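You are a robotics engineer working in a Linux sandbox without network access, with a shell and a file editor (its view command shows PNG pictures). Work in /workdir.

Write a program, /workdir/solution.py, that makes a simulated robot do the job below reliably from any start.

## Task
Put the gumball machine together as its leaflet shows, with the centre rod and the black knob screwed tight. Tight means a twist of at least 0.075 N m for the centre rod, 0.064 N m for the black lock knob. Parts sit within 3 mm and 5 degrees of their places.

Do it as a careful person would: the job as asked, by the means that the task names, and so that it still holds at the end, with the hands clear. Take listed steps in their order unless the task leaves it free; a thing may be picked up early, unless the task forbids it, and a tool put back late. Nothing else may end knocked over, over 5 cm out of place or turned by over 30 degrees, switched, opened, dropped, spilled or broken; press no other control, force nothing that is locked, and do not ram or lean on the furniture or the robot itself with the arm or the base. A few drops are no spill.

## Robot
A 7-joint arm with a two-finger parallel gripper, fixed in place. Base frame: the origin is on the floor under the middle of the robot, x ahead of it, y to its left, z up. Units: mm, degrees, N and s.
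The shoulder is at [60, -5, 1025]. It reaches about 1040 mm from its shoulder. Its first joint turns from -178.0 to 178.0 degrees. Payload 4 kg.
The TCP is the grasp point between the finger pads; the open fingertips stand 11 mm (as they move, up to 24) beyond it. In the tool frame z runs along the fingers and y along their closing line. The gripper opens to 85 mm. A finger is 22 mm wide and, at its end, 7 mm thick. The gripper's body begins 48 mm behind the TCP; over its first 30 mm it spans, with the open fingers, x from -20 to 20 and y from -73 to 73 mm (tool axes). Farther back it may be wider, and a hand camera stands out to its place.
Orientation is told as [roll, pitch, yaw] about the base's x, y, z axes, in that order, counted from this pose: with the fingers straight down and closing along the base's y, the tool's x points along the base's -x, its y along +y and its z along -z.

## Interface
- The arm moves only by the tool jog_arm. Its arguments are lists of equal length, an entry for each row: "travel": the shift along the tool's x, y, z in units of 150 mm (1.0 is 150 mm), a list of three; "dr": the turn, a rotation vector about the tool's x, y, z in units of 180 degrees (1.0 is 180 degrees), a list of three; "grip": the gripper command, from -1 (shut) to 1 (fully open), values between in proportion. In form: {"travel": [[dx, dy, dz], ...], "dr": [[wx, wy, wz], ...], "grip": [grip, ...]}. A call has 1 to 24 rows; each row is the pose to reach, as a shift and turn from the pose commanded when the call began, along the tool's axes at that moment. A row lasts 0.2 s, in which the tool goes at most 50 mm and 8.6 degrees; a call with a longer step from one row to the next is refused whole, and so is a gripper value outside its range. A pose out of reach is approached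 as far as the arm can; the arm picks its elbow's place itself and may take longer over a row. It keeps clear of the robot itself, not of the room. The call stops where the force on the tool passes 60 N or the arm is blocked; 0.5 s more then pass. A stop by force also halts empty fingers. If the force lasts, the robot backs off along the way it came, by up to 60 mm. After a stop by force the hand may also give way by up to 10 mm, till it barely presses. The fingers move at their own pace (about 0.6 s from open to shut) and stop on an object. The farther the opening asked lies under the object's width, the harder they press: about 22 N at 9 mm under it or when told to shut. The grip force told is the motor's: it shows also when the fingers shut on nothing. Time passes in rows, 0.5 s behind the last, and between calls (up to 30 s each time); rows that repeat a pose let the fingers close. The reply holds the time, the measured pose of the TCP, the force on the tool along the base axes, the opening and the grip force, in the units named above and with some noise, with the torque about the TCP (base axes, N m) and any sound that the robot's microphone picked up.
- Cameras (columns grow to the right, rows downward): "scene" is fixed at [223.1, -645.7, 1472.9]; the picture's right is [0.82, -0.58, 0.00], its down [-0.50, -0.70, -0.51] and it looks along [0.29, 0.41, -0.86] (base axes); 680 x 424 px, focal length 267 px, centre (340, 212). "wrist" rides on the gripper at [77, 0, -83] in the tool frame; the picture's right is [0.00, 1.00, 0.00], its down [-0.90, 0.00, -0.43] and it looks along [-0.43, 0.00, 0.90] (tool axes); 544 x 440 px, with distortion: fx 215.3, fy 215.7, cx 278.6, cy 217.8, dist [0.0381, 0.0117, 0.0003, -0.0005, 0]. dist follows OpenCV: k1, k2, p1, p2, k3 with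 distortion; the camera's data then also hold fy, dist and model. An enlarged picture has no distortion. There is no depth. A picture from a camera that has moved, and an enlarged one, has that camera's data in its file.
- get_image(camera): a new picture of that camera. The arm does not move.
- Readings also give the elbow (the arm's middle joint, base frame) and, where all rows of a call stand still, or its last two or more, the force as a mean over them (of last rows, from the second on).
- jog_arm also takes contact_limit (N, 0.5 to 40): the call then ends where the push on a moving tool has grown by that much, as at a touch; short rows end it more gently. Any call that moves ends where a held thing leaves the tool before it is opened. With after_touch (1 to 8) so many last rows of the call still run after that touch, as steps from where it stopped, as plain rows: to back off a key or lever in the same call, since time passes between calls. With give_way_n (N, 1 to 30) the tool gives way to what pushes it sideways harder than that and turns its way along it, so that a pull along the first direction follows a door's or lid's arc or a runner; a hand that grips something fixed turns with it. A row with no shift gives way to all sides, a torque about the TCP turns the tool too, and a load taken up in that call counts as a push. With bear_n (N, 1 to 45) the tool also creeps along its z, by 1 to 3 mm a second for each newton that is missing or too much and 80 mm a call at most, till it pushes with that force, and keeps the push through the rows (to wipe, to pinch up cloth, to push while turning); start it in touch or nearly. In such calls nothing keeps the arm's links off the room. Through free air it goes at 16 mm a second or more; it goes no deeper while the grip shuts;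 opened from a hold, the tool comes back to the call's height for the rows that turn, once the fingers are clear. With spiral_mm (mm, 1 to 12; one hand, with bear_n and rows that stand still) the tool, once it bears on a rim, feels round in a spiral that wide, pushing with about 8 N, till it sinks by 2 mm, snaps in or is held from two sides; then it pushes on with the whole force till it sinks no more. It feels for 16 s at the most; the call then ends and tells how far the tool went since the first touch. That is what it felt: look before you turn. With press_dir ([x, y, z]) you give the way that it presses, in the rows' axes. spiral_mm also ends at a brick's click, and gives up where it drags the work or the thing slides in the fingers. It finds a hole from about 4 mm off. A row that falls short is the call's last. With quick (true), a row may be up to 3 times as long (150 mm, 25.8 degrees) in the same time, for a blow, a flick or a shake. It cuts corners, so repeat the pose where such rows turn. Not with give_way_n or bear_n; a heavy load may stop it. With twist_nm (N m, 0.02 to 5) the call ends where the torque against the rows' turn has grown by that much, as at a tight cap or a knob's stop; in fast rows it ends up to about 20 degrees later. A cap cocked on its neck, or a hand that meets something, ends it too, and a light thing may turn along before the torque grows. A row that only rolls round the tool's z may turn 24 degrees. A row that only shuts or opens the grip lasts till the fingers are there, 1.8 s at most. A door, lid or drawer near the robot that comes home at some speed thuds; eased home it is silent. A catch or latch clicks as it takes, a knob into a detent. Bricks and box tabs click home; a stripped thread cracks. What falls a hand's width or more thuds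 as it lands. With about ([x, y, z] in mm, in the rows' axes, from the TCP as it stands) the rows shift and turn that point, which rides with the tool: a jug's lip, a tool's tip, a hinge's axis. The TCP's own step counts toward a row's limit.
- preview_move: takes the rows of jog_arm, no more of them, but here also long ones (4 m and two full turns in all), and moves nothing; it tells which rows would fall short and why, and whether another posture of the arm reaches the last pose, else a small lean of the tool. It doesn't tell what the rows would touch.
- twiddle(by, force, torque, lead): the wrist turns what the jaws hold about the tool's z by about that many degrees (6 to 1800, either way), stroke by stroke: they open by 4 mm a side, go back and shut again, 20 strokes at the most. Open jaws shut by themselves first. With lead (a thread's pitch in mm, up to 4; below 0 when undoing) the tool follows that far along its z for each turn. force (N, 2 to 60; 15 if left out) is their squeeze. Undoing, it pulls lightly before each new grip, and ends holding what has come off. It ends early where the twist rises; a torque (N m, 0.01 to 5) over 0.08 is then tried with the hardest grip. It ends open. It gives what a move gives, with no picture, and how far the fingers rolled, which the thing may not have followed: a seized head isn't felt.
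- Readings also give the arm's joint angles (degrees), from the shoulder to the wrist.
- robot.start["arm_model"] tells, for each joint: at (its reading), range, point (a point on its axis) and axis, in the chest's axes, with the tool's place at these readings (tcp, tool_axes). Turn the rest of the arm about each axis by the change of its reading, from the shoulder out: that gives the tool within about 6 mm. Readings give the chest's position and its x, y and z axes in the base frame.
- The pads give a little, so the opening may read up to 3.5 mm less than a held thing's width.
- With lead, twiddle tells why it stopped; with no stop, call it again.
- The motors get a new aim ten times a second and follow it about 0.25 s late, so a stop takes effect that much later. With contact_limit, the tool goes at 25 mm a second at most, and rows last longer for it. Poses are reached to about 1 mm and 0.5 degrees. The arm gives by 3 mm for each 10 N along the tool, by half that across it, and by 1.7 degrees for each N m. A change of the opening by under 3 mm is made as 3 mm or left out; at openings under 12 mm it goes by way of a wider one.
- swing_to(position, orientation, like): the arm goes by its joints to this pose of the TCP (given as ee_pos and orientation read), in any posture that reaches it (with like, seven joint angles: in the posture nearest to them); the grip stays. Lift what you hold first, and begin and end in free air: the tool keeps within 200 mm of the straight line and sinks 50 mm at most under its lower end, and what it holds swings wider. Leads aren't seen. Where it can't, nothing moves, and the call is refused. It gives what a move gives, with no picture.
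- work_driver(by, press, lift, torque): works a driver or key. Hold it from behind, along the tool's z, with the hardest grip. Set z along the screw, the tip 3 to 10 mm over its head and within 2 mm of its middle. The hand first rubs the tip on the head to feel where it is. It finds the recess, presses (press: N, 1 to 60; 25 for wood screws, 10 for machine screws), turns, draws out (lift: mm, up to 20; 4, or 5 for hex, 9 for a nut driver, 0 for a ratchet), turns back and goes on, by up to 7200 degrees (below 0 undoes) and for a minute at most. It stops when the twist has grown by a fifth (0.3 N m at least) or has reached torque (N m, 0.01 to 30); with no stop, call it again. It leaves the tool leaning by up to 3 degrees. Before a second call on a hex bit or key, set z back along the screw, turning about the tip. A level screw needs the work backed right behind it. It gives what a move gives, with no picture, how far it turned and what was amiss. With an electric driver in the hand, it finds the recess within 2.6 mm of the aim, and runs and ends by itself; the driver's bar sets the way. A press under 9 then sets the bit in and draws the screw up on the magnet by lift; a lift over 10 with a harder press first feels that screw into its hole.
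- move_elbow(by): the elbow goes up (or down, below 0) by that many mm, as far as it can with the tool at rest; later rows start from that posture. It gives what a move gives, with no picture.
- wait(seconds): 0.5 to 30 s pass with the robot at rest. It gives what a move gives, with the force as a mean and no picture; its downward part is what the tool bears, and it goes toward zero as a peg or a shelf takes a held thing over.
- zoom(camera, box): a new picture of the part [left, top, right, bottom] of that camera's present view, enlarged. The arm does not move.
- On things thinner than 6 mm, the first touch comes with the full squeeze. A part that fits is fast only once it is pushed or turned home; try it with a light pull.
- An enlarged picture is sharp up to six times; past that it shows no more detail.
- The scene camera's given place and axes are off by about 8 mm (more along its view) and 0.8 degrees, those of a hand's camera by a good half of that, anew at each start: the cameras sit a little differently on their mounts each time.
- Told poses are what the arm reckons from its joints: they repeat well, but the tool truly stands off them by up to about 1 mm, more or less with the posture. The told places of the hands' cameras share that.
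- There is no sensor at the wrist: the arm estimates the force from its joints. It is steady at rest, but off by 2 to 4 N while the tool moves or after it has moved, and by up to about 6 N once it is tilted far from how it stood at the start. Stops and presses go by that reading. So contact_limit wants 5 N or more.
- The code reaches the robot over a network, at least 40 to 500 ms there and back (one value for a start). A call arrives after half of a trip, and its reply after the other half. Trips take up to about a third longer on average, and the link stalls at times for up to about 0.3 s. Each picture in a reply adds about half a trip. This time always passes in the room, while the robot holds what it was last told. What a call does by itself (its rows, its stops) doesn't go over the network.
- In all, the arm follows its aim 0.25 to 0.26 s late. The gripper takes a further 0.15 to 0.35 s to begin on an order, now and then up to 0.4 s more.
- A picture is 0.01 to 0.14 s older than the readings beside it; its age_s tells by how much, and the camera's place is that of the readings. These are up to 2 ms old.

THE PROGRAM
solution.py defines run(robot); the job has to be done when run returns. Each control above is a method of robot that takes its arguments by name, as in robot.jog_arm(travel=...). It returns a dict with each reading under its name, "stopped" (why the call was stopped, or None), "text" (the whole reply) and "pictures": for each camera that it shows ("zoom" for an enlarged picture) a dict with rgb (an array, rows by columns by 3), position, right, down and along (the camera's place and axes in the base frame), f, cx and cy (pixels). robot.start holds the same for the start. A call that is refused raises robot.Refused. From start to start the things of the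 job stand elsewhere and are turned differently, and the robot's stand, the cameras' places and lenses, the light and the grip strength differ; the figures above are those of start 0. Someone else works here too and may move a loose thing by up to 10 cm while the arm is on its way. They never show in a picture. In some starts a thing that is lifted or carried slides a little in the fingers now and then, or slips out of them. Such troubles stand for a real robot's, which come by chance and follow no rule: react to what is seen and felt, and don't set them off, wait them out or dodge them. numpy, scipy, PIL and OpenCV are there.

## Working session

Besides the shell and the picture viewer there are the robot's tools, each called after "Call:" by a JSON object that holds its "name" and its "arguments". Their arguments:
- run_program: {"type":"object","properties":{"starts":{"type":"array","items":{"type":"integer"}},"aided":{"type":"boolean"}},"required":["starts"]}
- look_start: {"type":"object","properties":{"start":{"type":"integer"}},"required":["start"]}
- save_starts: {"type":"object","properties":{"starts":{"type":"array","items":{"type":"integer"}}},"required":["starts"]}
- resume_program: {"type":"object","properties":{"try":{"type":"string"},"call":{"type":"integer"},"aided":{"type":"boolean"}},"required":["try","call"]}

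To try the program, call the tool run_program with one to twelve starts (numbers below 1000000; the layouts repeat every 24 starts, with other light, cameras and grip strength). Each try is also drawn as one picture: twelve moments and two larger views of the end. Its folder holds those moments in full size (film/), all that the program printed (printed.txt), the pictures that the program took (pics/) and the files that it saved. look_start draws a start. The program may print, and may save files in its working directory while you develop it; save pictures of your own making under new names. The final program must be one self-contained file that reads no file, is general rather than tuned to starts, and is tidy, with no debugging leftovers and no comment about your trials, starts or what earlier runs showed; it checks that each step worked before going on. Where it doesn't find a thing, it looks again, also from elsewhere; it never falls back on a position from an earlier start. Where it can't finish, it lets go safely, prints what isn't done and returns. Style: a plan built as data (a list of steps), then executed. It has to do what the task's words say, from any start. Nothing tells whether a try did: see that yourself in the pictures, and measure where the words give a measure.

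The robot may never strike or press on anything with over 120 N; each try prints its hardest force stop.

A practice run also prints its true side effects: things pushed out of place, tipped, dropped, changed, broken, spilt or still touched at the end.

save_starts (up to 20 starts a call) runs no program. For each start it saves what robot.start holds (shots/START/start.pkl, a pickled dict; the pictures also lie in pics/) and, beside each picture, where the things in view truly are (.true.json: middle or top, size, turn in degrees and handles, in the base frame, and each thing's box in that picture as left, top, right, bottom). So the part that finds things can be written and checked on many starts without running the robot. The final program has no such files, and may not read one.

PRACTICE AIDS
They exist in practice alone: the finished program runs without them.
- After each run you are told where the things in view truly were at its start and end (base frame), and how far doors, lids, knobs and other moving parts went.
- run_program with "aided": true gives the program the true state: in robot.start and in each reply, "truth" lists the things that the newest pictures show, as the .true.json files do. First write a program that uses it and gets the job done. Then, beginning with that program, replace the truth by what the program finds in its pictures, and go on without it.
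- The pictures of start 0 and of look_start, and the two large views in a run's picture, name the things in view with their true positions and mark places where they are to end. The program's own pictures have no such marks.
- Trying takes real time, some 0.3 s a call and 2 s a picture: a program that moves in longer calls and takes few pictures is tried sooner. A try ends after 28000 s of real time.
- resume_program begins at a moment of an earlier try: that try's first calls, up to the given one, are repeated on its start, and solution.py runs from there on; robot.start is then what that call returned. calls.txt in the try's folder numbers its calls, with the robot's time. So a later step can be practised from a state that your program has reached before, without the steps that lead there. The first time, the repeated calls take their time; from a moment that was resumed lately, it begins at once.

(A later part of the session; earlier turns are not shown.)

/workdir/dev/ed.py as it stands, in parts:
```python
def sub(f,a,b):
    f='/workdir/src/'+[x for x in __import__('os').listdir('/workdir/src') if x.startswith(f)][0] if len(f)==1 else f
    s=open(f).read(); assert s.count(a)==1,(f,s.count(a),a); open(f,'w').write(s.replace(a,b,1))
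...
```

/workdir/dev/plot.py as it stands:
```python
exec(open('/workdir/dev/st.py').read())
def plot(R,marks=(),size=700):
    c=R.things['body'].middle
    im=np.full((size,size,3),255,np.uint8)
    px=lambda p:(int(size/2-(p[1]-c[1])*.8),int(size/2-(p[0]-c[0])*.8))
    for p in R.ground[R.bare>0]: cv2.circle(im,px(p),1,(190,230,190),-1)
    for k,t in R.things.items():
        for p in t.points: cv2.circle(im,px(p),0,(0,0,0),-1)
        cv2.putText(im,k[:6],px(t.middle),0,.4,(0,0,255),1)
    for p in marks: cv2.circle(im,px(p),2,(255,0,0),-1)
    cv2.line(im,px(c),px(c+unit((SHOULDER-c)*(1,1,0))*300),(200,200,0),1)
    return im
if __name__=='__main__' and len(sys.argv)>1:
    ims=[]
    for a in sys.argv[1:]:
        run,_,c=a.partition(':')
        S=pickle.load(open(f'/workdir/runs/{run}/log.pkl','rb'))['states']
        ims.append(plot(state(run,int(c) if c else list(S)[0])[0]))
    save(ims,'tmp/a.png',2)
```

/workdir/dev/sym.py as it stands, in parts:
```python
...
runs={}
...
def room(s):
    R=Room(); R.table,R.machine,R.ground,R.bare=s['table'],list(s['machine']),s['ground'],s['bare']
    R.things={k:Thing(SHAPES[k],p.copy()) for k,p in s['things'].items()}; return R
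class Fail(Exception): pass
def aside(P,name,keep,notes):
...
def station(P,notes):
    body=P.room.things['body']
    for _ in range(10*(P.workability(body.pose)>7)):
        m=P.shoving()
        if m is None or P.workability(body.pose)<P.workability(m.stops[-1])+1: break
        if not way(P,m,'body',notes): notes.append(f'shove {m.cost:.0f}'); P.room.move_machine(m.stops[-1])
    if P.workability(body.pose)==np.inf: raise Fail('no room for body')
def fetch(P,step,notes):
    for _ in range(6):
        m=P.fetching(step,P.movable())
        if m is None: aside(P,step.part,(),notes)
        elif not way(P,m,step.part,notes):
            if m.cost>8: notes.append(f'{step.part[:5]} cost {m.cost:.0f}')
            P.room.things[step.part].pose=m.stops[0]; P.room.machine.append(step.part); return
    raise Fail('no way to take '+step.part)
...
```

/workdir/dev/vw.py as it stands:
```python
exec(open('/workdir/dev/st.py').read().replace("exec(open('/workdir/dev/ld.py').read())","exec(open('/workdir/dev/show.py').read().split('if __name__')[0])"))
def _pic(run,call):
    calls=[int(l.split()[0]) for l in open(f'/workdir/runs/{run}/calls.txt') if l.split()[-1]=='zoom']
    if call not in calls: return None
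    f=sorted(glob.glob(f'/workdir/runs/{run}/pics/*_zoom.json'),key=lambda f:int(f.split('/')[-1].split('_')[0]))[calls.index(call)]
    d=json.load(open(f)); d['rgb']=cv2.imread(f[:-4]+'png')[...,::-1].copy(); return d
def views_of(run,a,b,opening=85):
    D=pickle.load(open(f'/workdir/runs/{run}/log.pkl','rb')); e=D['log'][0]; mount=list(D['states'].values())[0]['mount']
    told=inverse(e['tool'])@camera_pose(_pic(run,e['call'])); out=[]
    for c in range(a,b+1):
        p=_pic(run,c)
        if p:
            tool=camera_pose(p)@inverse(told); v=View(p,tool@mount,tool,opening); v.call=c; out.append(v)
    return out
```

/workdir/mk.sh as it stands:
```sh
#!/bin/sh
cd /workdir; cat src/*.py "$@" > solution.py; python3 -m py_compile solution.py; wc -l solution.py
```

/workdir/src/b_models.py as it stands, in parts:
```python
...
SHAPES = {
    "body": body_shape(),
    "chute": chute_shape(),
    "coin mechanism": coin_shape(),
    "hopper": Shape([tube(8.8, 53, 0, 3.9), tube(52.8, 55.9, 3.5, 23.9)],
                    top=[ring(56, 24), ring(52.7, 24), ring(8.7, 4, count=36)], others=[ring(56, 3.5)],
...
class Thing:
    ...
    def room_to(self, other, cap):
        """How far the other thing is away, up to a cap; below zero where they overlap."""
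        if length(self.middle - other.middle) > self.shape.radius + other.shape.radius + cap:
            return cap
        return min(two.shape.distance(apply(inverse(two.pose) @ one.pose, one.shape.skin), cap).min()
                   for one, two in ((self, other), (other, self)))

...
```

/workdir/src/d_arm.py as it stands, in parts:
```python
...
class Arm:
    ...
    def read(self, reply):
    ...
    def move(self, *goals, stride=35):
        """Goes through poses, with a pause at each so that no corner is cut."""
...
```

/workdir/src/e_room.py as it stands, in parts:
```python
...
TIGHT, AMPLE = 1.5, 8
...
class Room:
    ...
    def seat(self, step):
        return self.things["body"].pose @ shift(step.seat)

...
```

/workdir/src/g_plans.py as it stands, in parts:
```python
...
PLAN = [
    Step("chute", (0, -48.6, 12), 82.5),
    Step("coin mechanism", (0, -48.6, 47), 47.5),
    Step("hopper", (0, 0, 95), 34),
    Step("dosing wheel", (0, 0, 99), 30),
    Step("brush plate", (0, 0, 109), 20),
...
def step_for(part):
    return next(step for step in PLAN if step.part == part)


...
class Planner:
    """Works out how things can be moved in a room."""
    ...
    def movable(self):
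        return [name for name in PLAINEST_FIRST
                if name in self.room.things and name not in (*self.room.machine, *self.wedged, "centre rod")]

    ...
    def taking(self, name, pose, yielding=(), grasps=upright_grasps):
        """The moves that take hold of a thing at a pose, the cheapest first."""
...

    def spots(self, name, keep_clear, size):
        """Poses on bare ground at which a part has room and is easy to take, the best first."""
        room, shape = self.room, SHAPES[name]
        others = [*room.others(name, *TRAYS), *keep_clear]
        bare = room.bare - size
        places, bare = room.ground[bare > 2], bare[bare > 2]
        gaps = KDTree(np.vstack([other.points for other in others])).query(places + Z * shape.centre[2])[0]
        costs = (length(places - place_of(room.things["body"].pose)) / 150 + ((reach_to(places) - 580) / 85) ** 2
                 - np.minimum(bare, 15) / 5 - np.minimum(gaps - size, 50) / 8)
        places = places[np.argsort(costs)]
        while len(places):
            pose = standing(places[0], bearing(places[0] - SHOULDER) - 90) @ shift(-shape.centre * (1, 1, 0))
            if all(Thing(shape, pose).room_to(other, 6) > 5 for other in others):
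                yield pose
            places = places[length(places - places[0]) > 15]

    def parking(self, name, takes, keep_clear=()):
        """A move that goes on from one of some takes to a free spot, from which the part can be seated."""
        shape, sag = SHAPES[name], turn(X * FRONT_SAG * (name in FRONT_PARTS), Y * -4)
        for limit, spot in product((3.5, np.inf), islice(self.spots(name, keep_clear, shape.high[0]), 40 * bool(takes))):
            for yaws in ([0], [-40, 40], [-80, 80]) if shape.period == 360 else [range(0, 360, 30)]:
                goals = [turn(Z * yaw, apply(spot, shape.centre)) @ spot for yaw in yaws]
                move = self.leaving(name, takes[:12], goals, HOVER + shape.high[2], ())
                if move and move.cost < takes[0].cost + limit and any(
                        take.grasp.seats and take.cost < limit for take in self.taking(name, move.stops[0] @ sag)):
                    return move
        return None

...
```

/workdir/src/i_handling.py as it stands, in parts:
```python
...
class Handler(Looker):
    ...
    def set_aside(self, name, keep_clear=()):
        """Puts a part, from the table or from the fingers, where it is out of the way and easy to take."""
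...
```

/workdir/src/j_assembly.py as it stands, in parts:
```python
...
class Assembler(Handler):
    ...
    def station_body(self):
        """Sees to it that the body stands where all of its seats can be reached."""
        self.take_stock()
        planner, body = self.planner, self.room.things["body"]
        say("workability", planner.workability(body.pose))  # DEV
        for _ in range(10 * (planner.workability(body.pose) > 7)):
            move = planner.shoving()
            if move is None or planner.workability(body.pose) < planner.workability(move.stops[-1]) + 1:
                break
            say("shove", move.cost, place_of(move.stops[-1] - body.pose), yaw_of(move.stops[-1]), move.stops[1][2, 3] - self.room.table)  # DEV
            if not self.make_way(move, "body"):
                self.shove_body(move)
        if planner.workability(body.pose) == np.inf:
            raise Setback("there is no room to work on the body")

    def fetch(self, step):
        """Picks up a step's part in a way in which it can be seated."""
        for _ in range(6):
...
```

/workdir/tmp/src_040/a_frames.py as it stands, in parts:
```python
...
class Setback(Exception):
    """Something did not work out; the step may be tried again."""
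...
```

```bash
cd /workdir; cat src/d_arm.py src/e_room.py src/f_grasps.py
```

```text
# ------------------------------------------------------------------------------------- arm

SHOULDER = np.array([60.0, 0.0, 1025.0])
UPPER_ARM, FOREARM, HAND = 420.8, 314.4, 309.5
LONGEST_REACH, STEEPEST_NOD, WIDEST_ROLL = 724, 110, 162
WIDEST_OPENING = 85.2


def wrist_of(pose):
    return place_of(pose) - pose[:3, 2] * HAND - SHOULDER


def reach_to(points):
    return length((points - SHOULDER)[..., :2])


def facing_of(pose):
    """The side of the hand on which the camera is."""
    return bearing(pose[:3, 0] + np.cross(Z, pose[:3, 1]))


def tilt_of(pose):
    """The rotation vector by which the fingers are tilted from straight down."""
    return unit(np.cross(pose[:3, 2], Z)) * (180 - lean_of(pose))


def roll_of(pose):
    return wrap(facing_of(pose) - bearing(wrist_of(pose)))


def posture_for(pose):
    """The joints' angles at a pose, with the elbow up."""
    def corner(a, b, opposite):
        return np.degrees(np.arccos(np.clip((a * a + b * b - opposite ** 2) / (2 * a * b), -1, 1)))

    def swivel(start, end, axis):
        return np.degrees(np.arctan2(np.cross(start, end) @ axis, start @ end))

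    wrist, fingers = wrist_of(pose), pose[:3, 2]
    lift = angle_between(wrist, Z) - corner(UPPER_ARM, length(wrist), FOREARM)
    bend = 180 - corner(UPPER_ARM, FOREARM, length(wrist))
    across = toward(bearing(wrist) + 90)
    forearm = turn(across * (lift + bend))[:3, 2]
    hinge = np.cross(forearm, fingers)
    side = 1 if hinge @ across > 0 else -1
    return [bearing(wrist), lift, 0, bend, swivel(across, side * hinge, -forearm),
            side * angle_between(forearm, fingers), swivel(side * hinge, -pose[:3, 1], -fingers)]


def reachable(pose, slack=0.0):
    return (330 - slack < length(wrist_of(pose)) < LONGEST_REACH + slack
            and abs(roll_of(pose)) < WIDEST_ROLL + slack and posture_for(pose)[5] < STEEPEST_NOD + slack)


def drawn_in(pose):
    """The pose, drawn toward the robot as far as the arm's length calls for."""
    wrist = wrist_of(pose)
    allowed = np.sqrt(max((LONGEST_REACH - 4) ** 2 - wrist[2] ** 2, 0))
    return shift(toward(bearing(wrist)) * min(0, allowed - length(wrist[:2]))) @ pose


def home(outward):
    """A pose high over the near edge of the table."""
    return hand_pose(SHOULDER + toward(outward) * 450 + Z * 100, outward)


def path(start, goal, stride, twist):
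    """Poses on the straight way to a goal, rolling the way round that the last joint allows."""
    spin = roll_of(goal) - roll_of(start) + wrap(bearing(wrist_of(goal)) - bearing(wrist_of(start)))
    way, tilt, sway = place_of(goal - start), tilt_of(start), tilt_of(goal) - tilt_of(start)
    count = int(max(length(way) / stride, (abs(spin) + length(sway)) / twist)) + 1
    return [shift(place_of(start) + way * share) @ turn(tilt + sway * share)
            @ hand_pose(0 * Z, facing_of(start) + spin * share) for share in np.arange(1, count + 1) / count]


class Arm:
    """The robot's controls, in terms of poses."""

    def __init__(self, robot):
        self.robot = robot
        self.grip = 1.0
        self.read(robot.start)
        self.lens = robot.start["pictures"]["wrist"]
        self.mount = inverse(self.pose) @ camera_pose(self.lens)

    def read(self, reply):
        self.pose = shift(reply["ee_pos"])
        self.pose[:3, :3] = Rotation.from_euler("xyz", reply["orientation"], degrees=True).as_matrix() * (-1, 1, -1)
        self.opening = reply["opening"]
        self.holds = reply["opening"] > 1.5 and reply["gripper_force"] > 3
        self.force = np.array(reply["force"])
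        self.joints = np.array(reply["joint angles"])
        return reply

    def jog(self, start, poses, **options):
        """Runs rows to poses reckoned from `start`; tells why they stopped, if they did."""
        steps = [inverse(start) @ pose for pose in poses]
        reply = self.read(self.robot.jog_arm(travel=[(place_of(step) / 150).tolist() for step in steps],
                                             dr=[(rotation_of(step) / 180).tolist() for step in steps],
                                             grip=[self.grip] * len(steps), **options))
        return reply["stopped"] or ("out of reach" if "out of reach" in reply["text"] else None)

    def follow(self, poses, **options):
        start = self.pose
        for part in np.array_split(poses, len(poses) // 23 + 1):
            stop = self.jog(start, [*part, part[-1]], **options)
            if stop:
                return stop
            start = part[-1]
        return None

    def move(self, *goals, stride=35):
        """Goes through poses, with a pause at each so that no corner is cut."""
        poses = [self.pose]
        for goal in goals:
            poses += [*path(poses[-1], goal, stride, 8), goal]
        stop = self.follow(poses[1:-1])
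        if stop:
            raise Setback(f"the arm stopped on its way ({stop})")

    def trim(self, goal):
        """Goes a short way to a goal, and takes up what is left of it."""
        for _ in range(4):
            distance, angle = gap_between(self.pose, goal)
            if distance < 0.3 and angle < 0.25:
                return
            self.move(goal, stride=8)

    def feel(self, goal, stride, limit=7):
        """Moves toward a goal until something is touched; tells whether something was."""
        return self.follow(path(self.pose, goal, stride, 3), contact_limit=limit) is not None

    def open_to(self, opening):
        self.grip = float(np.clip(2 * opening / WIDEST_OPENING - 1, -1, 1))
        self.jog(self.pose, [self.pose] * 2)

    def twiddle(self, **options):
        """Turns what the fingers hold; tells how far, and whether the twist has stopped them."""
        reply = self.read(self.robot.twiddle(**options))
        self.grip = -1.0 if self.holds else 2 * self.opening / WIDEST_OPENING - 1
        return abs(reply["fingers rolled"]), "torque" in (reply["stopped"] or "")

    def unwinding(self):
        """The poses by which the hand rolls back from the end of the last joint."""
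        excess = self.joints[6] - np.clip(self.joints[6], -110, 110)
        return [self.pose @ turn(Z * excess * share) for share in np.linspace(0, 1, 10)[1:] if excess]

    def unwind(self):
        if self.unwinding():
            self.follow(self.unwinding())

    def folded_over(self):
        """Whether the wrist is bent the other way than the elbow-up posture has it."""
        return abs(self.joints[4]) > 100 or self.joints[5] < 0 and posture_for(self.pose)[5] > 45

    def raise_elbow(self):
        if abs(self.joints[2]) > 20:
            self.read(self.robot.move_elbow(by=300))

    def swing(self, goal):
        """Goes to a pose in the elbow-up posture, whatever posture the arm is in."""
        angles = Rotation.from_matrix(goal[:3, :3] * (-1, 1, -1)).as_euler("xyz", degrees=True)
        self.read(self.robot.swing_to(position=place_of(goal).tolist(), orientation=angles.tolist(),
                                      like=[float(angle) for angle in posture_for(goal)]))

    def view(self, point, width):
        """A picture by the hand camera, enlarged so that it spans `width` at a point."""
        camera = self.pose @ self.mount
        whole = View(self.lens, camera)
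        half = whole.size / 2 * np.clip(width * whole.scale(point) / whole.size[1], 0.15, 1)
        middle = np.clip(whole.project(point), half, whole.size - half)
        frame = np.rint([*(middle - half), *(middle + half)]).astype(int).tolist()
        return View(self.robot.zoom(camera="wrist", box=frame)["pictures"]["zoom"], camera, self.pose, self.opening)

    def vantage(self, point, distance, facing, tilt, slant):
        """The hand's pose from which the camera sees a point clear of the fingers, `slant` to one side."""
        pose = hand_pose(point, facing, tilt)
        sight = (pose @ self.mount @ turn(X * 14) @ turn(Y * slant))[:3, 2]
        return drawn_in(shift(-sight * distance) @ pose @ shift(-place_of(self.mount)))


# ------------------------------------------------------------------------------------ room

TRAYS = ("first tray", "second tray")
FURNISHINGS = (*TRAYS, "leaflet")
FRONT_PARTS = ("chute", "coin mechanism")
SCREWED = ("centre rod", "knob")
IN_HOLDERS = (*FRONT_PARTS, "centre rod")
PLAINEST_FIRST = ("hopper", "lid", "dosing wheel", "brush plate", "coin mechanism", "globe", "chute", "knob",
                  "centre rod")
PITCH, THREAD = 1.25, 7.5
TRAY_FLOOR = 4
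FRONT_SAG = 7           # by which a front part leans forward when it stands free
GRID = 6
TIGHT, AMPLE = 1.5, 8
SIDESTEPS = [0 * Z] + [toward(angle) * step for step in (40, 110) for angle in range(0, 360, 60)]


def askew(name, pose):
    return lean_of(pose) > (10 if name in FRONT_PARTS else 3.5)


class Room:
    """What is known to stand on the table, and the ways past it."""

    def __init__(self):
        self.table = 740.0              # a common height, until the camera has measured it
        self.things = {}
        self.machine = ["body"]         # the things that have been put together
        self.lost = {}                  # where each missing thing was last known to be
        self.ground = np.zeros((0, 3))  # places on the trays and between them
        self.bare = np.zeros(0)         # how far around each of them nothing unknown lies

    def others(self, *names):
        return [thing for name, thing in self.things.items() if name not in names]

    def blinds(self, *names):
        return [(thing.shape, thing.pose, 0.0) for thing in self.others(*names, "globe", *FURNISHINGS)]

    def trays(self):
        return [self.things[name] for name in TRAYS if name in self.things]

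    def floor_under(self, places):
        return self.table + TRAY_FLOOR * np.any([np.zeros(len(places)), *(tray.covers(places) for tray in self.trays())], 0)

    def lose(self, name):
        self.lost[name] = self.things.pop(name).middle

    def seat(self, step):
        return self.things["body"].pose @ shift(step.seat)

    def assume_seated(self, step):
        """Notes, for the camera to bear out, that a part stands in its seat or on its thread."""
        part = self.things[step.part]
        part.pose = standing(place_of(self.seat(step)) + Z * THREAD * bool(step.twist), yaw_of(part.pose))

    def on_machine(self, pose):
        return pose[2, 3] > self.table + 9 and length((pose - self.things["body"].pose)[:2, 3]) < 55

    def move_machine(self, pose):
        step = pose @ inverse(self.things["body"].pose)
        for name in self.machine:
            self.things[name].pose = step @ self.things[name].pose

    def refit(self, name, pose, views, spread=5.0):
        """Fits a thing that rests near a pose to the views that show it; its height takes two of them."""
        shape = SHAPES[name]
        if name in FURNISHINGS:
            return fit(shape, pose, views, (3 * spread, 3 * spread, 0, 0, 0, spread), self.blinds(name))
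        views = [view for view in views if view.shows(view.project(apply(pose, shape.centre)))]
        depth = float(len(views) > 1)
        if askew(name, pose):
            return fit(shape, pose, views, spread * np.array([1, 1, depth, depth, depth, 1]), self.blinds(name))
        pitch = 2 * spread * depth * (name in FRONT_PARTS and not self.on_machine(pose))
        yaw = 1.4 * spread * bool(shape.period)
        rise = THREAD if name in SCREWED and self.on_machine(pose) else min(spread, 4)
        return fit(shape, pose, views, (spread, spread, rise * depth, pitch, 0, yaw), self.blinds(name),
                   axes=pose @ shift(shape.centre), give=(spread, spread, 2 * depth, max(pitch, 0.2), 0.2, yaw))

    def locate(self, name, views):
        """Searches views for a thing, wherever it lies; tells whether it was found."""
        shape = SHAPES[name]
        large = name == "body" or name in FURNISHINGS
        rest = shift(Z * (self.table + (0 if large else 8 if name == "centre rod" else 2.5)))
        taken = self.others(name) if large else self.others(name, *TRAYS)
        guesses = distinct(shape, [guess for view in views for guess in scan(shape, rest, view, taken, coarse=name in FURNISHINGS)], 6)
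        poses = [pose for _, pose in guesses]
        if shape.disc:
            poses = [best_turned(shape, self.refit(name, pose, views).pose, views, 8) for pose in poses[:2]]
        fits = [self.refit(name, pose, views) for pose in poses]
        fits = [found for found in fits if found.seen > 0.4 and found.support > shape.faint + 0.02
                and all(Thing(shape, found.pose).room_to(thing, 0) > -3.4 for thing in taken)]

        def likelihood(found):
            away = length(place_of(found.pose - self.things["body"].pose))
            return found.support ** 2 * found.merit * np.exp(-away / 300) if name in FURNISHINGS else found.support

        if fits:
            self.things[name] = Thing(shape, max(fits, key=likelihood).pose)
        return bool(fits)

    def fit_fallen(self, name, views, level, hints=()):
        """The best fit, if any, of a part that lies on a level in any attitude; the first view is from above."""
        shape, blinds = SHAPES[name], self.blinds(name)
        taken = self.others(name, *TRAYS) if level == self.table else []
        leaflets = [thing for thing in taken if thing.shape is SHAPES["leaflet"]]

        def raised_best(pose):
            back = views[0].eye - apply(pose, shape.centre)
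            return max((judge(shape, shift(back * up / back[2]) @ pose, views, blinds, 9) for up in (-2, 4, 10, 17)),
                       key=lambda found: found.support)

        def possible(part):
            gap = min((part.room_to(thing, 4) for thing in taken + self.trays()), default=4)
            propped = level > self.table or gap < 3
            return (gap > -3.4 and -4 < part.bottom - level < (35 if propped else 8)
                    and all(part.room_to(leaflet, 12) > 11 for leaflet in leaflets))

        def credit(found):
            part = Thing(shape, found.pose)
            sunk = max(self.floor_under(part.middle[None])[0] - part.bottom - 1, 0)
            return found.merit * np.exp(-(sunk / 3) ** 2)

        def improved(poses, spread):
            poses = [best_turned(shape, pose, views, 8, blinds) if shape.disc else pose for pose in poses]
            fits = [fit(shape, pose, views, (spread,) * 3 + (2.5 * spread,) * 3, blinds) for pose in poses]
            return sorted((found for found in fits if possible(Thing(shape, found.pose))), key=credit, reverse=True)

        guesses = [guess for rest in shape.attitudes()
                   for guess in scan(shape.lying(rest), raised(rest, level + 2), views[0], taken, 2, coarse=True)]
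        fits = [raised_best(pose) for _, pose in sorted(guesses, key=lambda guess: -guess[0])[:120]]
        fits = improved([*hints, *(found.pose for found in sorted(fits, key=lambda found: -found.support)[:16])], 5)
        twins = [found.pose @ turn(axis * 180, shape.solids[0, :3]) for found in fits[:2] for axis in (X, Y, Z)]
        return next(iter(improved([found.pose for found in fits[:5]] + twins, 3)), None)

    def map_ground(self, views):
        """Lays a grid over the space between the known things, and notes how bare it looks."""
        outline = np.vstack([thing.points[:, :2] for thing in self.others("leaflet")])
        (x0, y0), (x1, y1) = outline.min(0) - GRID, outline.max(0) + GRID
        grid = np.mgrid[x0:x1:GRID, y0:y1:GRID, self.table:self.table + 1]
        places = grid.reshape(3, -1).T
        places[:, 2] = self.floor_under(places)
        bare = np.min([view.busy(places, 3) for view in views], 0) < 0.22
        for thing in self.others(*IN_HOLDERS, *FURNISHINGS):
            bare |= thing.covers(places, 12)
        bare &= Delaunay(outline).find_simplex(places[:, :2]) >= 0
        self.ground, self.bare = places, distance_transform_edt(bare.reshape(grid.shape[1:3])).ravel() * GRID

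    def crowding(self, ghosts, ignored, yielding=()):
        """What it costs that things pass so near to others; infinite if one that stays is in the way."""
        cost = 0.0
        for name, thing in self.things.items():
            room = AMPLE if name in ignored else min(ghost.room_to(thing, AMPLE) for ghost in ghosts)
            if room < TIGHT and name not in yielding:
                return np.inf
            cost += 10 if room < TIGHT else (AMPLE - room) / 3
        return cost

    def clearance(self, movers, pose, cap):
        """The least room that things riding with a pose have to all others and to the table."""
        movers = [Thing(mover.shape, pose @ mover.pose) for mover in movers]
        return min([cap] + [mover.bottom - self.table for mover in movers]
                   + [mover.room_to(thing, cap) for mover in movers for thing in self.others()])

    def route(self, start, goal, movers):
        """Poses that lead to a goal clear of all things, as low as will do."""
        ends = [(place_of(end), self.clearance(movers, end, 16) - 1.5) for end in (start, goal)]

        def free(a, b):
            return all(reachable(pose, 6) and self.clearance(movers, pose, 16)
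                       > min(most, *(room + slope * length(place_of(pose) - place) for place, room in ends))
                       for pose in path(a, b, 12, 8))

        def way_up(end, level):
            tops = (drawn_in(shift(offset) @ raised(end, max(level - end[2, 3], 0))) for offset in SIDESTEPS)
            return next(([top] for top in tops if free(end, top)), None)

        for most, slope in ((14, 0.1), (3, 0.0)):
            if free(start, goal):
                return [goal]
            for level in np.arange(min(start[2, 3], goal[2, 3]) + 25, self.table + 420, 25):
                first = way_up(start, level)
                last = first and way_up(goal, level)
                if last and free(*first, *last):
                    return [*first, *last, goal]
        return None

# ---------------------------------------------------------------------------------- grasps

HOVER = 22
STEEPEST_TILT = 62


@dataclass(eq=False)
class Grasp:
    hand: np.ndarray        # the hand's pose in the part's frame
    width: float            # of the part between the pads
    opening: float          # of the fingers as they come and go
    drawback: float         # how much less sure it is than the best
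    seats: bool             # whether it also serves to seat the part
    slanting: bool = False  # whether the hand comes along its fingers rather than along the part's axis

    @property
    def way(self):
        return -self.hand[:3, 2] if self.slanting else Z

    def rise(self, shape):
        """How far back from the grasp the hand waits, with the fingertips clear of the part."""
        return (shape.skin @ self.way).max() - apply(self.hand, Z * finger_length(self.width)) @ self.way + HOVER

    def over(self, pose, height):
        """The hand's pose, drawn back from the grasp of the part at a pose."""
        return pose @ shift(self.way * height) @ self.hand

    def ends(self, pose, rise):
        lifted = [raised(pose @ self.hand, rise)] if self.slanting else []
        return [self.over(pose, height) for height in (0, rise)] + lifted

    def ghosts(self, pose, rise):
        """The open hand on its way to the part at a pose."""
        return [Thing(hand_shape(round(self.opening)), self.over(pose, height))
                for height in np.linspace(0, rise, int(rise / 25) + 2)]

    def tilt(self, pose):
        return 180 - lean_of(pose @ self.hand)

    def clears_ground(self, part):
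        """Whether the hand stays over the part's lowest point, and the more so the farther from the fingertips."""
        return self.tilt(part.pose) < STEEPEST_TILT and all(
            (apply(part.pose @ self.hand, skin)[:, 2] - part.bottom > np.clip(-skin[:, 2] / 6, 1.2, 10)).all()
            for skin in (hand_shape(round(opening)).skin for opening in (self.width, self.opening)))

    def clears_part(self, shape):
        return all(Thing(hand_shape(round(opening)), self.hand).room_to(Thing(shape, np.eye(4)), 1) > 0.5
                   for opening in (self.width + 2, self.opening))


def pinch(point, facing, tilt, width, spare, drawback, seats=True):
    """The grasp over a point that reaches down to that point's level."""
    aside = np.clip(tilt / 2, -5, 5)
    tips = np.array(point) + Z * (11 - abs(aside)) * abs(np.sin(np.radians(tilt)))
    hand = hand_pose(tips, facing, tilt) @ shift((aside, 0, -finger_length(width)))
    return Grasp(hand, width, width + 2 * spare, drawback, seats)


def round_grasps(width, level, tilts, spare=7, seats=True):
    return [pinch(Z * level, facing, tilt, width, spare, tilt / 8, seats)
            for tilt in tilts for facing in range(0, 360, 15)]


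def front_grasps(width, levels, setback, height):
    """By what stands out in front of the face plate, or, just to move the part, by the plate's top or ends."""
    return ([pinch((0, -setback - 16 * np.cos(np.radians(tilt)), level), 90, tilt, width, 5, abs(tilt - 19) / 10 + rank)
             for rank, level in enumerate(levels) for tilt in (19, 14, 26)]
            + [pinch((0, -2, height - 12), facing, tilt, 5, 7, 1 + abs(tilt) / 10, seats=False)
               for facing in (0, 180) for tilt in (0, 15, -15)]
            + [pinch((0, -2, height - 16), facing, tilt, 60, 6, 2 + tilt / 10, seats=False)
               for facing in (90, 270) for tilt in (0, 15, 25)])


GRASPS = {
    "body": round_grasps(16, 101, (0, 10, 20)),
    "chute": front_grasps(34, (4, 8), 11, 35),
    "coin mechanism": front_grasps(10, (9, 15), 12, 47),
    "hopper": [pinch(toward(facing + side) * 54.2 + Z * 8, facing, tilt, 5, 7, tilt / 8)
               for tilt in (0, 15) for facing in range(0, 360, 15) for side in (90, -90)],
    "dosing wheel": round_grasps(29.5, 11.5, (0, 8, 15, 22, 30)),
    "brush plate": round_grasps(40, 4.7, (0, 8, 15, 22)),
    "centre rod": round_grasps(16, 59, [0]) + [replace(grasp, drawback=8) for grasp in round_grasps(16, 59, [18])],
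    "globe": round_grasps(58, 97.5, (0, 6, 12, 18)),
    "lid": round_grasps(26, 17, (0, 8, 15, 22)),
    "knob": round_grasps(28.5, 2.5, [0], 5) + round_grasps(28.5, 9.5, (0, 15), 5, seats=False),
}

# Where a part that has fallen over can be pinched: the point, the closing line and the width.
PINCHES = {
    "chute": [((0, -16, 10), X, 34), ((0, -25, 9.8), Z, 16), ((0, -2, 9), X, 60), ((0, -2, 26), X, 60),
              *(((x, -2, 17.5), Z, 35) for x in (-22, 0, 22)),
              *(((x, -2, z), Y, 5) for x, z in ((-25, 18), (25, 18), (0, 30)))],
    "coin mechanism": [((0, -19, 16), X, 10), ((0, -19, 16.3), Z, 21), ((0, -2, 12), X, 60), ((0, -2, 35), X, 60),
                       *(((x, -2, 23.5), Z, 47) for x in (-20, 0, 20)),
                       *(((x, -2, z), Y, 5) for x, z in ((-24, 12), (24, 12), (-24, 35), (24, 35), (0, 41)))],
    "centre rod": [(Z * z, toward(angle), width) for z, width in ((55, 16), (27, 8), (84, 8), (102, 8), (120, 8))
                   for angle in range(0, 180, 15)],
    "knob": [(Z * 7, toward(angle), 28.5) for angle in range(0, 180, 15)],
}
# How far that point lies from the middle of the pads' width, and from their ends.
BITES = ((0, 9), (0, 6), (3, 5.5), (5, 4.5), (6, 3.5), (6.5, 2.5))


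def slanting_grasps(name, part):
    """The grasps of a fallen part from all sides, each as full as the ground and the part allow."""
    for point, across, width in PINCHES.get(name, ()):
        for closing, swivel in product((across, -across), range(0, 360, 8)):
            fingers = apply(turn(closing * swivel), Y if across is Z else Z)
            frame = shift(point)
            frame[:3, :3] = np.c_[np.cross(closing, fingers), closing, fingers]
            up, lever = np.sign((part.pose @ frame)[2, 0]), max(length(np.array(point) - part.shape.centre) - 20, 0)
            drawback = lever / 8 + (180 - lean_of(part.pose @ frame)) / 60
            grasps = (Grasp(frame @ shift((up * aside, 0, depth - finger_length(width))), width, width + 11,
                            drawback + rank * 0.4, seats=name == "centre rod" and width > 15, slanting=True)
                      for rank, (aside, depth) in enumerate(BITES))
            yield from islice((grasp for grasp in grasps if grasp.clears_ground(part) and grasp.clears_part(part.shape)), 1)


def leaning_in(grasp, lean):
    """The part's attitude when it leans so as to take that much off the hand's tilt."""
    return turn(unit(tilt_of(grasp.hand)) * -lean)


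def standing_ends(name, grasp):
    """The attitudes in which a grasp can leave a part so that it comes to stand, with no finger under it."""
    parts = (Thing(SHAPES[name], leaning_in(grasp, lean)) for lean in range(0, 31, 6) if abs(grasp.hand[2, 1]) < 0.5)
    return [part for part in parts if part.shape.rights_itself(part.pose) and grasp.clears_ground(part)]


def righting_grasps(name, part):
    return [grasp for grasp in slanting_grasps(name, part)
            if (grasp.seats or name != "centre rod") and standing_ends(name, grasp)]


def upright_grasps(name, part):
    if not askew(name, part.pose):
        return GRASPS[name]
    return [grasp for grasp in GRASPS[name] if lean_of(part.pose) < 40 and grasp.clears_ground(part)]
```

```bash
cd /workdir; cat tmp/u.py; cat dev/sym.py; cat dev/tail.py
```

```text
exec(open('/workdir/dev/plot.py').read().split('if __name__')[0])
src=open('/workdir/dev/sym.py').read()
exec(src[src.index('def room(s)'):src.index('print(sorted(runs)')])
s=pickle.load(open(sys.argv[1],'rb')); R=room(s); P=Planner(R); print(R.machine)
save([plot(R)],'tmp/a.png',1)
P.wedged=['knob']; notes=[]
try:
    station(P,notes)
    for step in PLAN[len(R.machine)-1:]: fetch(P,step,notes); P.wedged=[]
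except Fail as e: print('FAIL',e)
print(notes)
exec(open('/workdir/dev/vw.py').read())
rng=np.random.default_rng(int(sys.argv[1]))
runs={}
for f in sorted(glob.glob('/workdir/runs/03[2-9]*/log.pkl')+glob.glob('/workdir/runs/04[01]*/log.pkl')):
    run=f.split('/')[-2]; n=int(run.split('start')[1])%24
    S=pickle.load(open(f,'rb')).get('states',{})
    ok=[c for c in sorted(S) if len(S[c]['things'])==13 and len(S[c]['machine'])==1 and len(S[c]['ground'])]
    if ok and n not in runs: runs[n]=(run,S[ok[0]])
def room(s):
    R=Room(); R.table,R.machine,R.ground,R.bare=s['table'],list(s['machine']),s['ground'],s['bare']
    R.things={k:Thing(SHAPES[k],p.copy()) for k,p in s['things'].items()}; return R
class Fail(Exception): pass
def aside(P,name,keep,notes):
    m=P.setting_aside(name,keep)
    if m is None and not keep:
        m=P.setting_aside(name,(),P.movable())
        if m and way(P,m,name,notes): return
    if m is None: raise Fail(f'{name} cannot be set aside')
    notes.append(f'aside {name[:5]} {m.cost:.0f}'+' SLANT'*m.grasp.slanting); pose=m.stops[0]
    if lean_of(pose)<60: pose=standing([*pose[:2,3],P.room.floor_under(place_of(pose)[None])[0]],yaw_of(pose))@turn(X*7*(name in FRONT_PARTS),Y*-4)
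    P.room.things[name].pose=pose
def way(P,m,name,notes):
    b=P.in_the_way(m,name)
    if b: aside(P,b[0],m.ghosts,notes)
    return bool(b)
def station(P,notes):
    body=P.room.things['body']
    for _ in range(10*(P.workability(body.pose)>7)):
        m=P.shoving()
        if m is None or P.workability(body.pose)<P.workability(m.stops[-1])+1: break
        if not way(P,m,'body',notes): notes.append(f'shove {m.cost:.0f}'); P.room.move_machine(m.stops[-1])
    if P.workability(body.pose)==np.inf: raise Fail('no room for body')
def fetch(P,step,notes):
    for _ in range(6):
        m=P.fetching(step,P.movable())
        if m is None: aside(P,step.part,(),notes)
        elif not way(P,m,step.part,notes):
            if m.cost>8: notes.append(f'{step.part[:5]} cost {m.cost:.0f}')
            P.room.things[step.part].pose=m.stops[0]; P.room.machine.append(step.part); return
    raise Fail('no way to take '+step.part)
print(sorted(runs),flush=True)
for it in range(int(sys.argv[2])):
    n=int(rng.choice(list(runs))); R=room(runs[n][1]); P=Planner(R)
    name=str(rng.choice(['body','body','chute','coin mechanism','hopper','dosing wheel','brush plate','globe','lid','knob']))
    t=R.things[name]
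    for _ in range(300):
        pose=shift(toward(rng.uniform(0,360))*rng.uniform(50,100))@t.pose@turn(Z*rng.uniform(-15,15))
        pose[2,3]+=R.floor_under(place_of(pose)[None])[0]-R.floor_under(place_of(t.pose)[None])[0]
        g=Thing(t.shape,pose)
        if all(g.room_to(o,3)>(1.5 if k in TRAYS else 2.9) for k,o in R.things.items() if k!=name) and reach_to(g.middle)>380: break
    else: continue
    t.pose=pose; notes=[]; t0=time.time()
    try:
        station(P,notes)
        for step in PLAN:
            fetch(P,step,notes)
            if step.part==name: break
        res='ok'
    except Fail as e:
        res='FAIL '+str(e); pickle.dump(dict(runs[n][1],things={k:v.pose for k,v in R.things.items()},machine=R.machine),open(f'/workdir/tmp/fail_{sys.argv[1]}_{it}.pkl','wb'))
    print(it,n,name,f'reach {reach_to(g.middle):.0f}',res,notes,f'{time.time()-t0:.0f}s',flush=True)


import pickle, time, traceback
np.set_printoptions(suppress=True, precision=1, linewidth=170)
_LOG, _STATE, _CALLS, _OUT = [], {}, [0], open('log.txt', 'w')
_T0 = time.time()
def say(*a):
    words = [f"[{_CALLS[0]}]", *[round(float(x), 1) if isinstance(x, (float, np.floating)) else x for x in a]]
    print(*words, file=_OUT, flush=True)
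    if str(a[0]).split()[0] in ("STOP", "SOUND", "SHOW", "REACH", "STRAIGHTEN"): print(" ".join(map(str, words))[:90])
def _key(shape): return [k for k, s in SHAPES.items() if s is shape][0]
def _shape(name): return SHAPES[name] if name in SHAPES else machine_shape(name)
def log(kind, name, found, before, *views, blinds=()):
    c = _shape(name).centre
    say(kind, str(name)[:5], f"sup {found.support:.2f} seen {found.seen:.2f} d", apply(found.pose, c) - apply(before, c), "rot", rotation_of(found.pose @ inverse(before)))
    for view in views:
        _LOG.append(dict(call=_CALLS[0], kind=kind, name=name, pose=found.pose, before=before, support=found.support, png=cv2.imencode('.png', view.rgb)[1], lens=view.lens, camera=view.camera, tool=view.tool, opening=view.opening,
                     blinds=[(_key(b[0]), b[1], b[2]) for b in blinds] + ([(_key(view.load.shape), view.load.pose, 1.0)] if view.load and view.load.shape is not _shape(name) and not view.load.shape.ball else [])))
class _Counted:
    def __init__(self, robot): self._r = robot; self.start = robot.start; self.Refused = robot.Refused
    def __getattr__(self, k):
        f = getattr(self._r, k)
        def call(**kw):
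            _CALLS[0] += 1
            if time.time() - _T0 > 4200: raise RuntimeError("dev time cap")
            r = f(**kw)
            if k in ("move_elbow", "swing_to"): say(k, np.round(r["joint angles"]).astype(int))
            if k == "twiddle": say("twiddle", r["fingers rolled"], r["stopped"], r["ee_pos"][2], r["opening"], r["gripper_force"], [l for l in r["text"].split("\n") if ":" not in l[:18]])
            elif r.get("stopped"): say("STOP" if "contact_limit" not in kw or not ("touch" in r["stopped"] or "as much as was asked" in r["stopped"]) else "touch", k, r["stopped"][:60], "F", r["force"], "J", np.round(r["joint angles"]).astype(int))
            if k == "jog_arm" and "out of reach" in r["text"]: say("REACH", np.round(r["joint angles"]).astype(int), r["ee_pos"], r["orientation"], [l[:400] for l in r["text"].split("\n") if "out of reach" in l])
            extra = [l for l in r["text"].split("\n") if "sound" in l or "heard" in l]
            if extra: say("SOUND", extra)
            return r
        return call
_run = run
def run(robot):
    t = time.time()
    try:
        _run(_Counted(robot))
        print("FINISHED")
    except Exception:
        print(traceback.format_exc()[-200:]); traceback.print_exc(file=_OUT)
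    pickle.dump(dict(log=_LOG, **_STATE), open('log.pkl', 'wb'))
    print('real', round(time.time() - t), 'cpu', round(time.process_time()), 'MB', __import__('resource').getrusage(0).ru_maxrss // 1024)
def keep(job):
    _STATE.setdefault('states', {})[_CALLS[0]] = dict(mount=job.arm.mount, lens=job.arm.lens, grip=job.arm.grip, table=job.room.table, machine=list(job.room.machine), ground=job.room.ground, bare=job.room.bare, lost=dict(job.room.lost),
        things={k: t.pose.copy() for k, t in job.room.things.items()}, load=job.load and (job.load.name, job.load.pose.copy(), dict(vars(job.load.grasp))))
def restore(robot, run, call):
    s = pickle.load(open(f'/workdir/runs/{run}/log.pkl', 'rb'))['states'][call]
    robot.start = dict(robot.start, pictures=dict(wrist=s['lens']))
    job = Assembler(robot); _CALLS[0] = call
    job.arm.mount, job.arm.grip, job.room.table, job.room.machine, job.room.lost = (s[k] for k in ("mount", "grip", "table", "machine", "lost"))
    job.room.ground, job.room.bare = s.get("ground", job.room.ground), s.get("bare", job.room.bare)
    job.room.things = {k: Thing(SHAPES[k], p) for k, p in s['things'].items()}
    job.load = s['load'] and Load(SHAPES[s['load'][0]], s['load'][1], s['load'][0], GRASPS[s['load'][0]][s['load'][2]] if isinstance(s['load'][2], int) else Grasp(**s['load'][2]))
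    return job
def _kept(name):
    f = getattr(Assembler, name)
    def g(self, *a, **k):
        keep(self); say("state", name)
        return f(self, *a, **k)
    setattr(Assembler, name, g)
for _n in ('assemble', 'station_body', 'approach', 'recover'): _kept(_n)
def _go(job):
    if len(job.room.machine) == 1 and not job.load: job.persist(job.station_body)
    for step in PLAN[len(job.room.machine) - 1:]:
        if not job.persist(partial(job.assemble, step)): print("NOT DONE"); break
    job.persist(job.withdraw)
```

```bash
cd /workdir; rm -rf tmp/src_043; cp -r src tmp/src_043; cat dev/ed.py; cat > tmp/e.py <<'EOF'
exec(open('/workdir/dev/ed.py').read())
sub('g','''    def spots(self, name, keep_clear, size):''','''    def stays_open(self, name, take):
        """Whether a take still has room once the parts that go before are in their seats."""
        seated = [Thing(SHAPES[step.part], self.room.seat(step)) for step in PLAN[:PLAN.index(step_for(name))]]
        return all(ghost.room_to(part, AMPLE) > TIGHT for ghost, part in product(take.ghosts, seated))

    def walled_in(self, name):
        """Whether a part that can be taken now will be shut in by the machine when its turn comes."""
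        takes = self.taking(name, self.room.things[name].pose, self.movable())
        return bool(takes) and not any(self.stays_open(name, take) for take in takes)

    def spots(self, name, keep_clear, size):''')
sub('g','''                        take.grasp.seats and take.cost < limit for take in self.taking(name, move.stops[0] @ sag)):''','''                        take.grasp.seats and take.cost < limit and self.stays_open(name, take)
                        for take in self.taking(name, move.stops[0] @ sag)):''')
sub('j','''            raise Setback("there is no room to work on the body")
''','''            raise Setback("there is no room to work on the body")
        for name in filter(planner.walled_in, planner.movable()):
            self.set_aside(name)
''')
EOF
python3 tmp/e.py; ./mk.sh dev/tail.py
python3 - <<'EOF'
import re
s=open('/workdir/dev/sym.py').read()
s=s.replace("""raise Fail('no room for body')
""","""raise Fail('no room for body')
    t0=time.time(); w=list(filter(P.walled_in,P.movable())); notes.append(f'w{time.time()-t0:.1f}s')
    for name in w: notes.append('WALLED'); aside(P,name,(),notes)
""")
open('/workdir/dev/sym.py','w').write(s)
EOF
cat > tmp/u.py <<'EOF'
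exec(open('/workdir/dev/plot.py').read().split('if __name__')[0])
src=open('/workdir/dev/sym.py').read()
exec(src[src.index('runs={}'):src.index('print(sorted(runs)')])
s=pickle.load(open(sys.argv[1],'rb'))
R=room(runs[2][1]); 
for k in ('body','knob'): R.things[k].pose=s['things'][k]
P=Planner(R); notes=[]
try:
    station(P,notes)
    for step in PLAN[len(R.machine)-1:]: fetch(P,step,notes); P.wedged=[]
except Fail as e: print('FAIL',e)
print(notes)
for n in sorted(runs):
    R=room(runs[n][1]); P=Planner(R); notes=[]
    try:
        station(P,notes)
        for step in PLAN: fetch(P,step,notes); P.wedged=[]
    except Fail as e: print('FAIL',e)
    print(n,notes,flush=True)
EOF
time python3 tmp/u.py tmp/fail_1_183.pkl
```

```text
def sub(f,a,b):
    f='/workdir/src/'+[x for x in __import__('os').listdir('/workdir/src') if x.startswith(f)][0] if len(f)==1 else f
    s=open(f).read(); assert s.count(a)==1,(f,s.count(a),a); open(f,'w').write(s.replace(a,b,1))
def between(f,a,b,new):
    f='/workdir/src/'+[x for x in __import__('os').listdir('/workdir/src') if x.startswith(f)][0] if len(f)==1 else f
    s=open(f).read(); i=s.index(a); j=s.index(b,i) if b else len(s); open(f,'w').write(s[:i]+new+s[j:])
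2349 solution.py
['w1.6s', 'WALLED', 'aside knob 2']
0 ['w1.3s', 'aside coin  2']
1 ['w1.4s']
2 ['w1.7s', 'aside knob 4']
3 ['w1.2s', 'aside chute 2', 'aside coin  3']
4 ['w1.0s', 'aside knob 4']
5 ['w1.6s']
6 ['shove 3', 'w1.4s']
7 ['w1.1s', 'coin  cost 11']
8 ['shove 2', 'w1.0s']
9 ['w1.5s', 'aside chute 4', 'aside coin  3']
10 ['w1.5s']
11 ['w1.6s']
12 ['shove 2', 'w1.2s']
13 ['w1.2s', 'aside knob 4']
14 ['shove 2', 'w1.5s', 'aside chute 3', 'aside coin  4']
15 ['w1.4s']
16 ['w1.2s', 'aside chute 7']
17 ['w1.4s']
18 ['w1.1s']
19 ['w1.0s']
real	3m16.603s
user	3m15.286s
sys	0m1.308s
```

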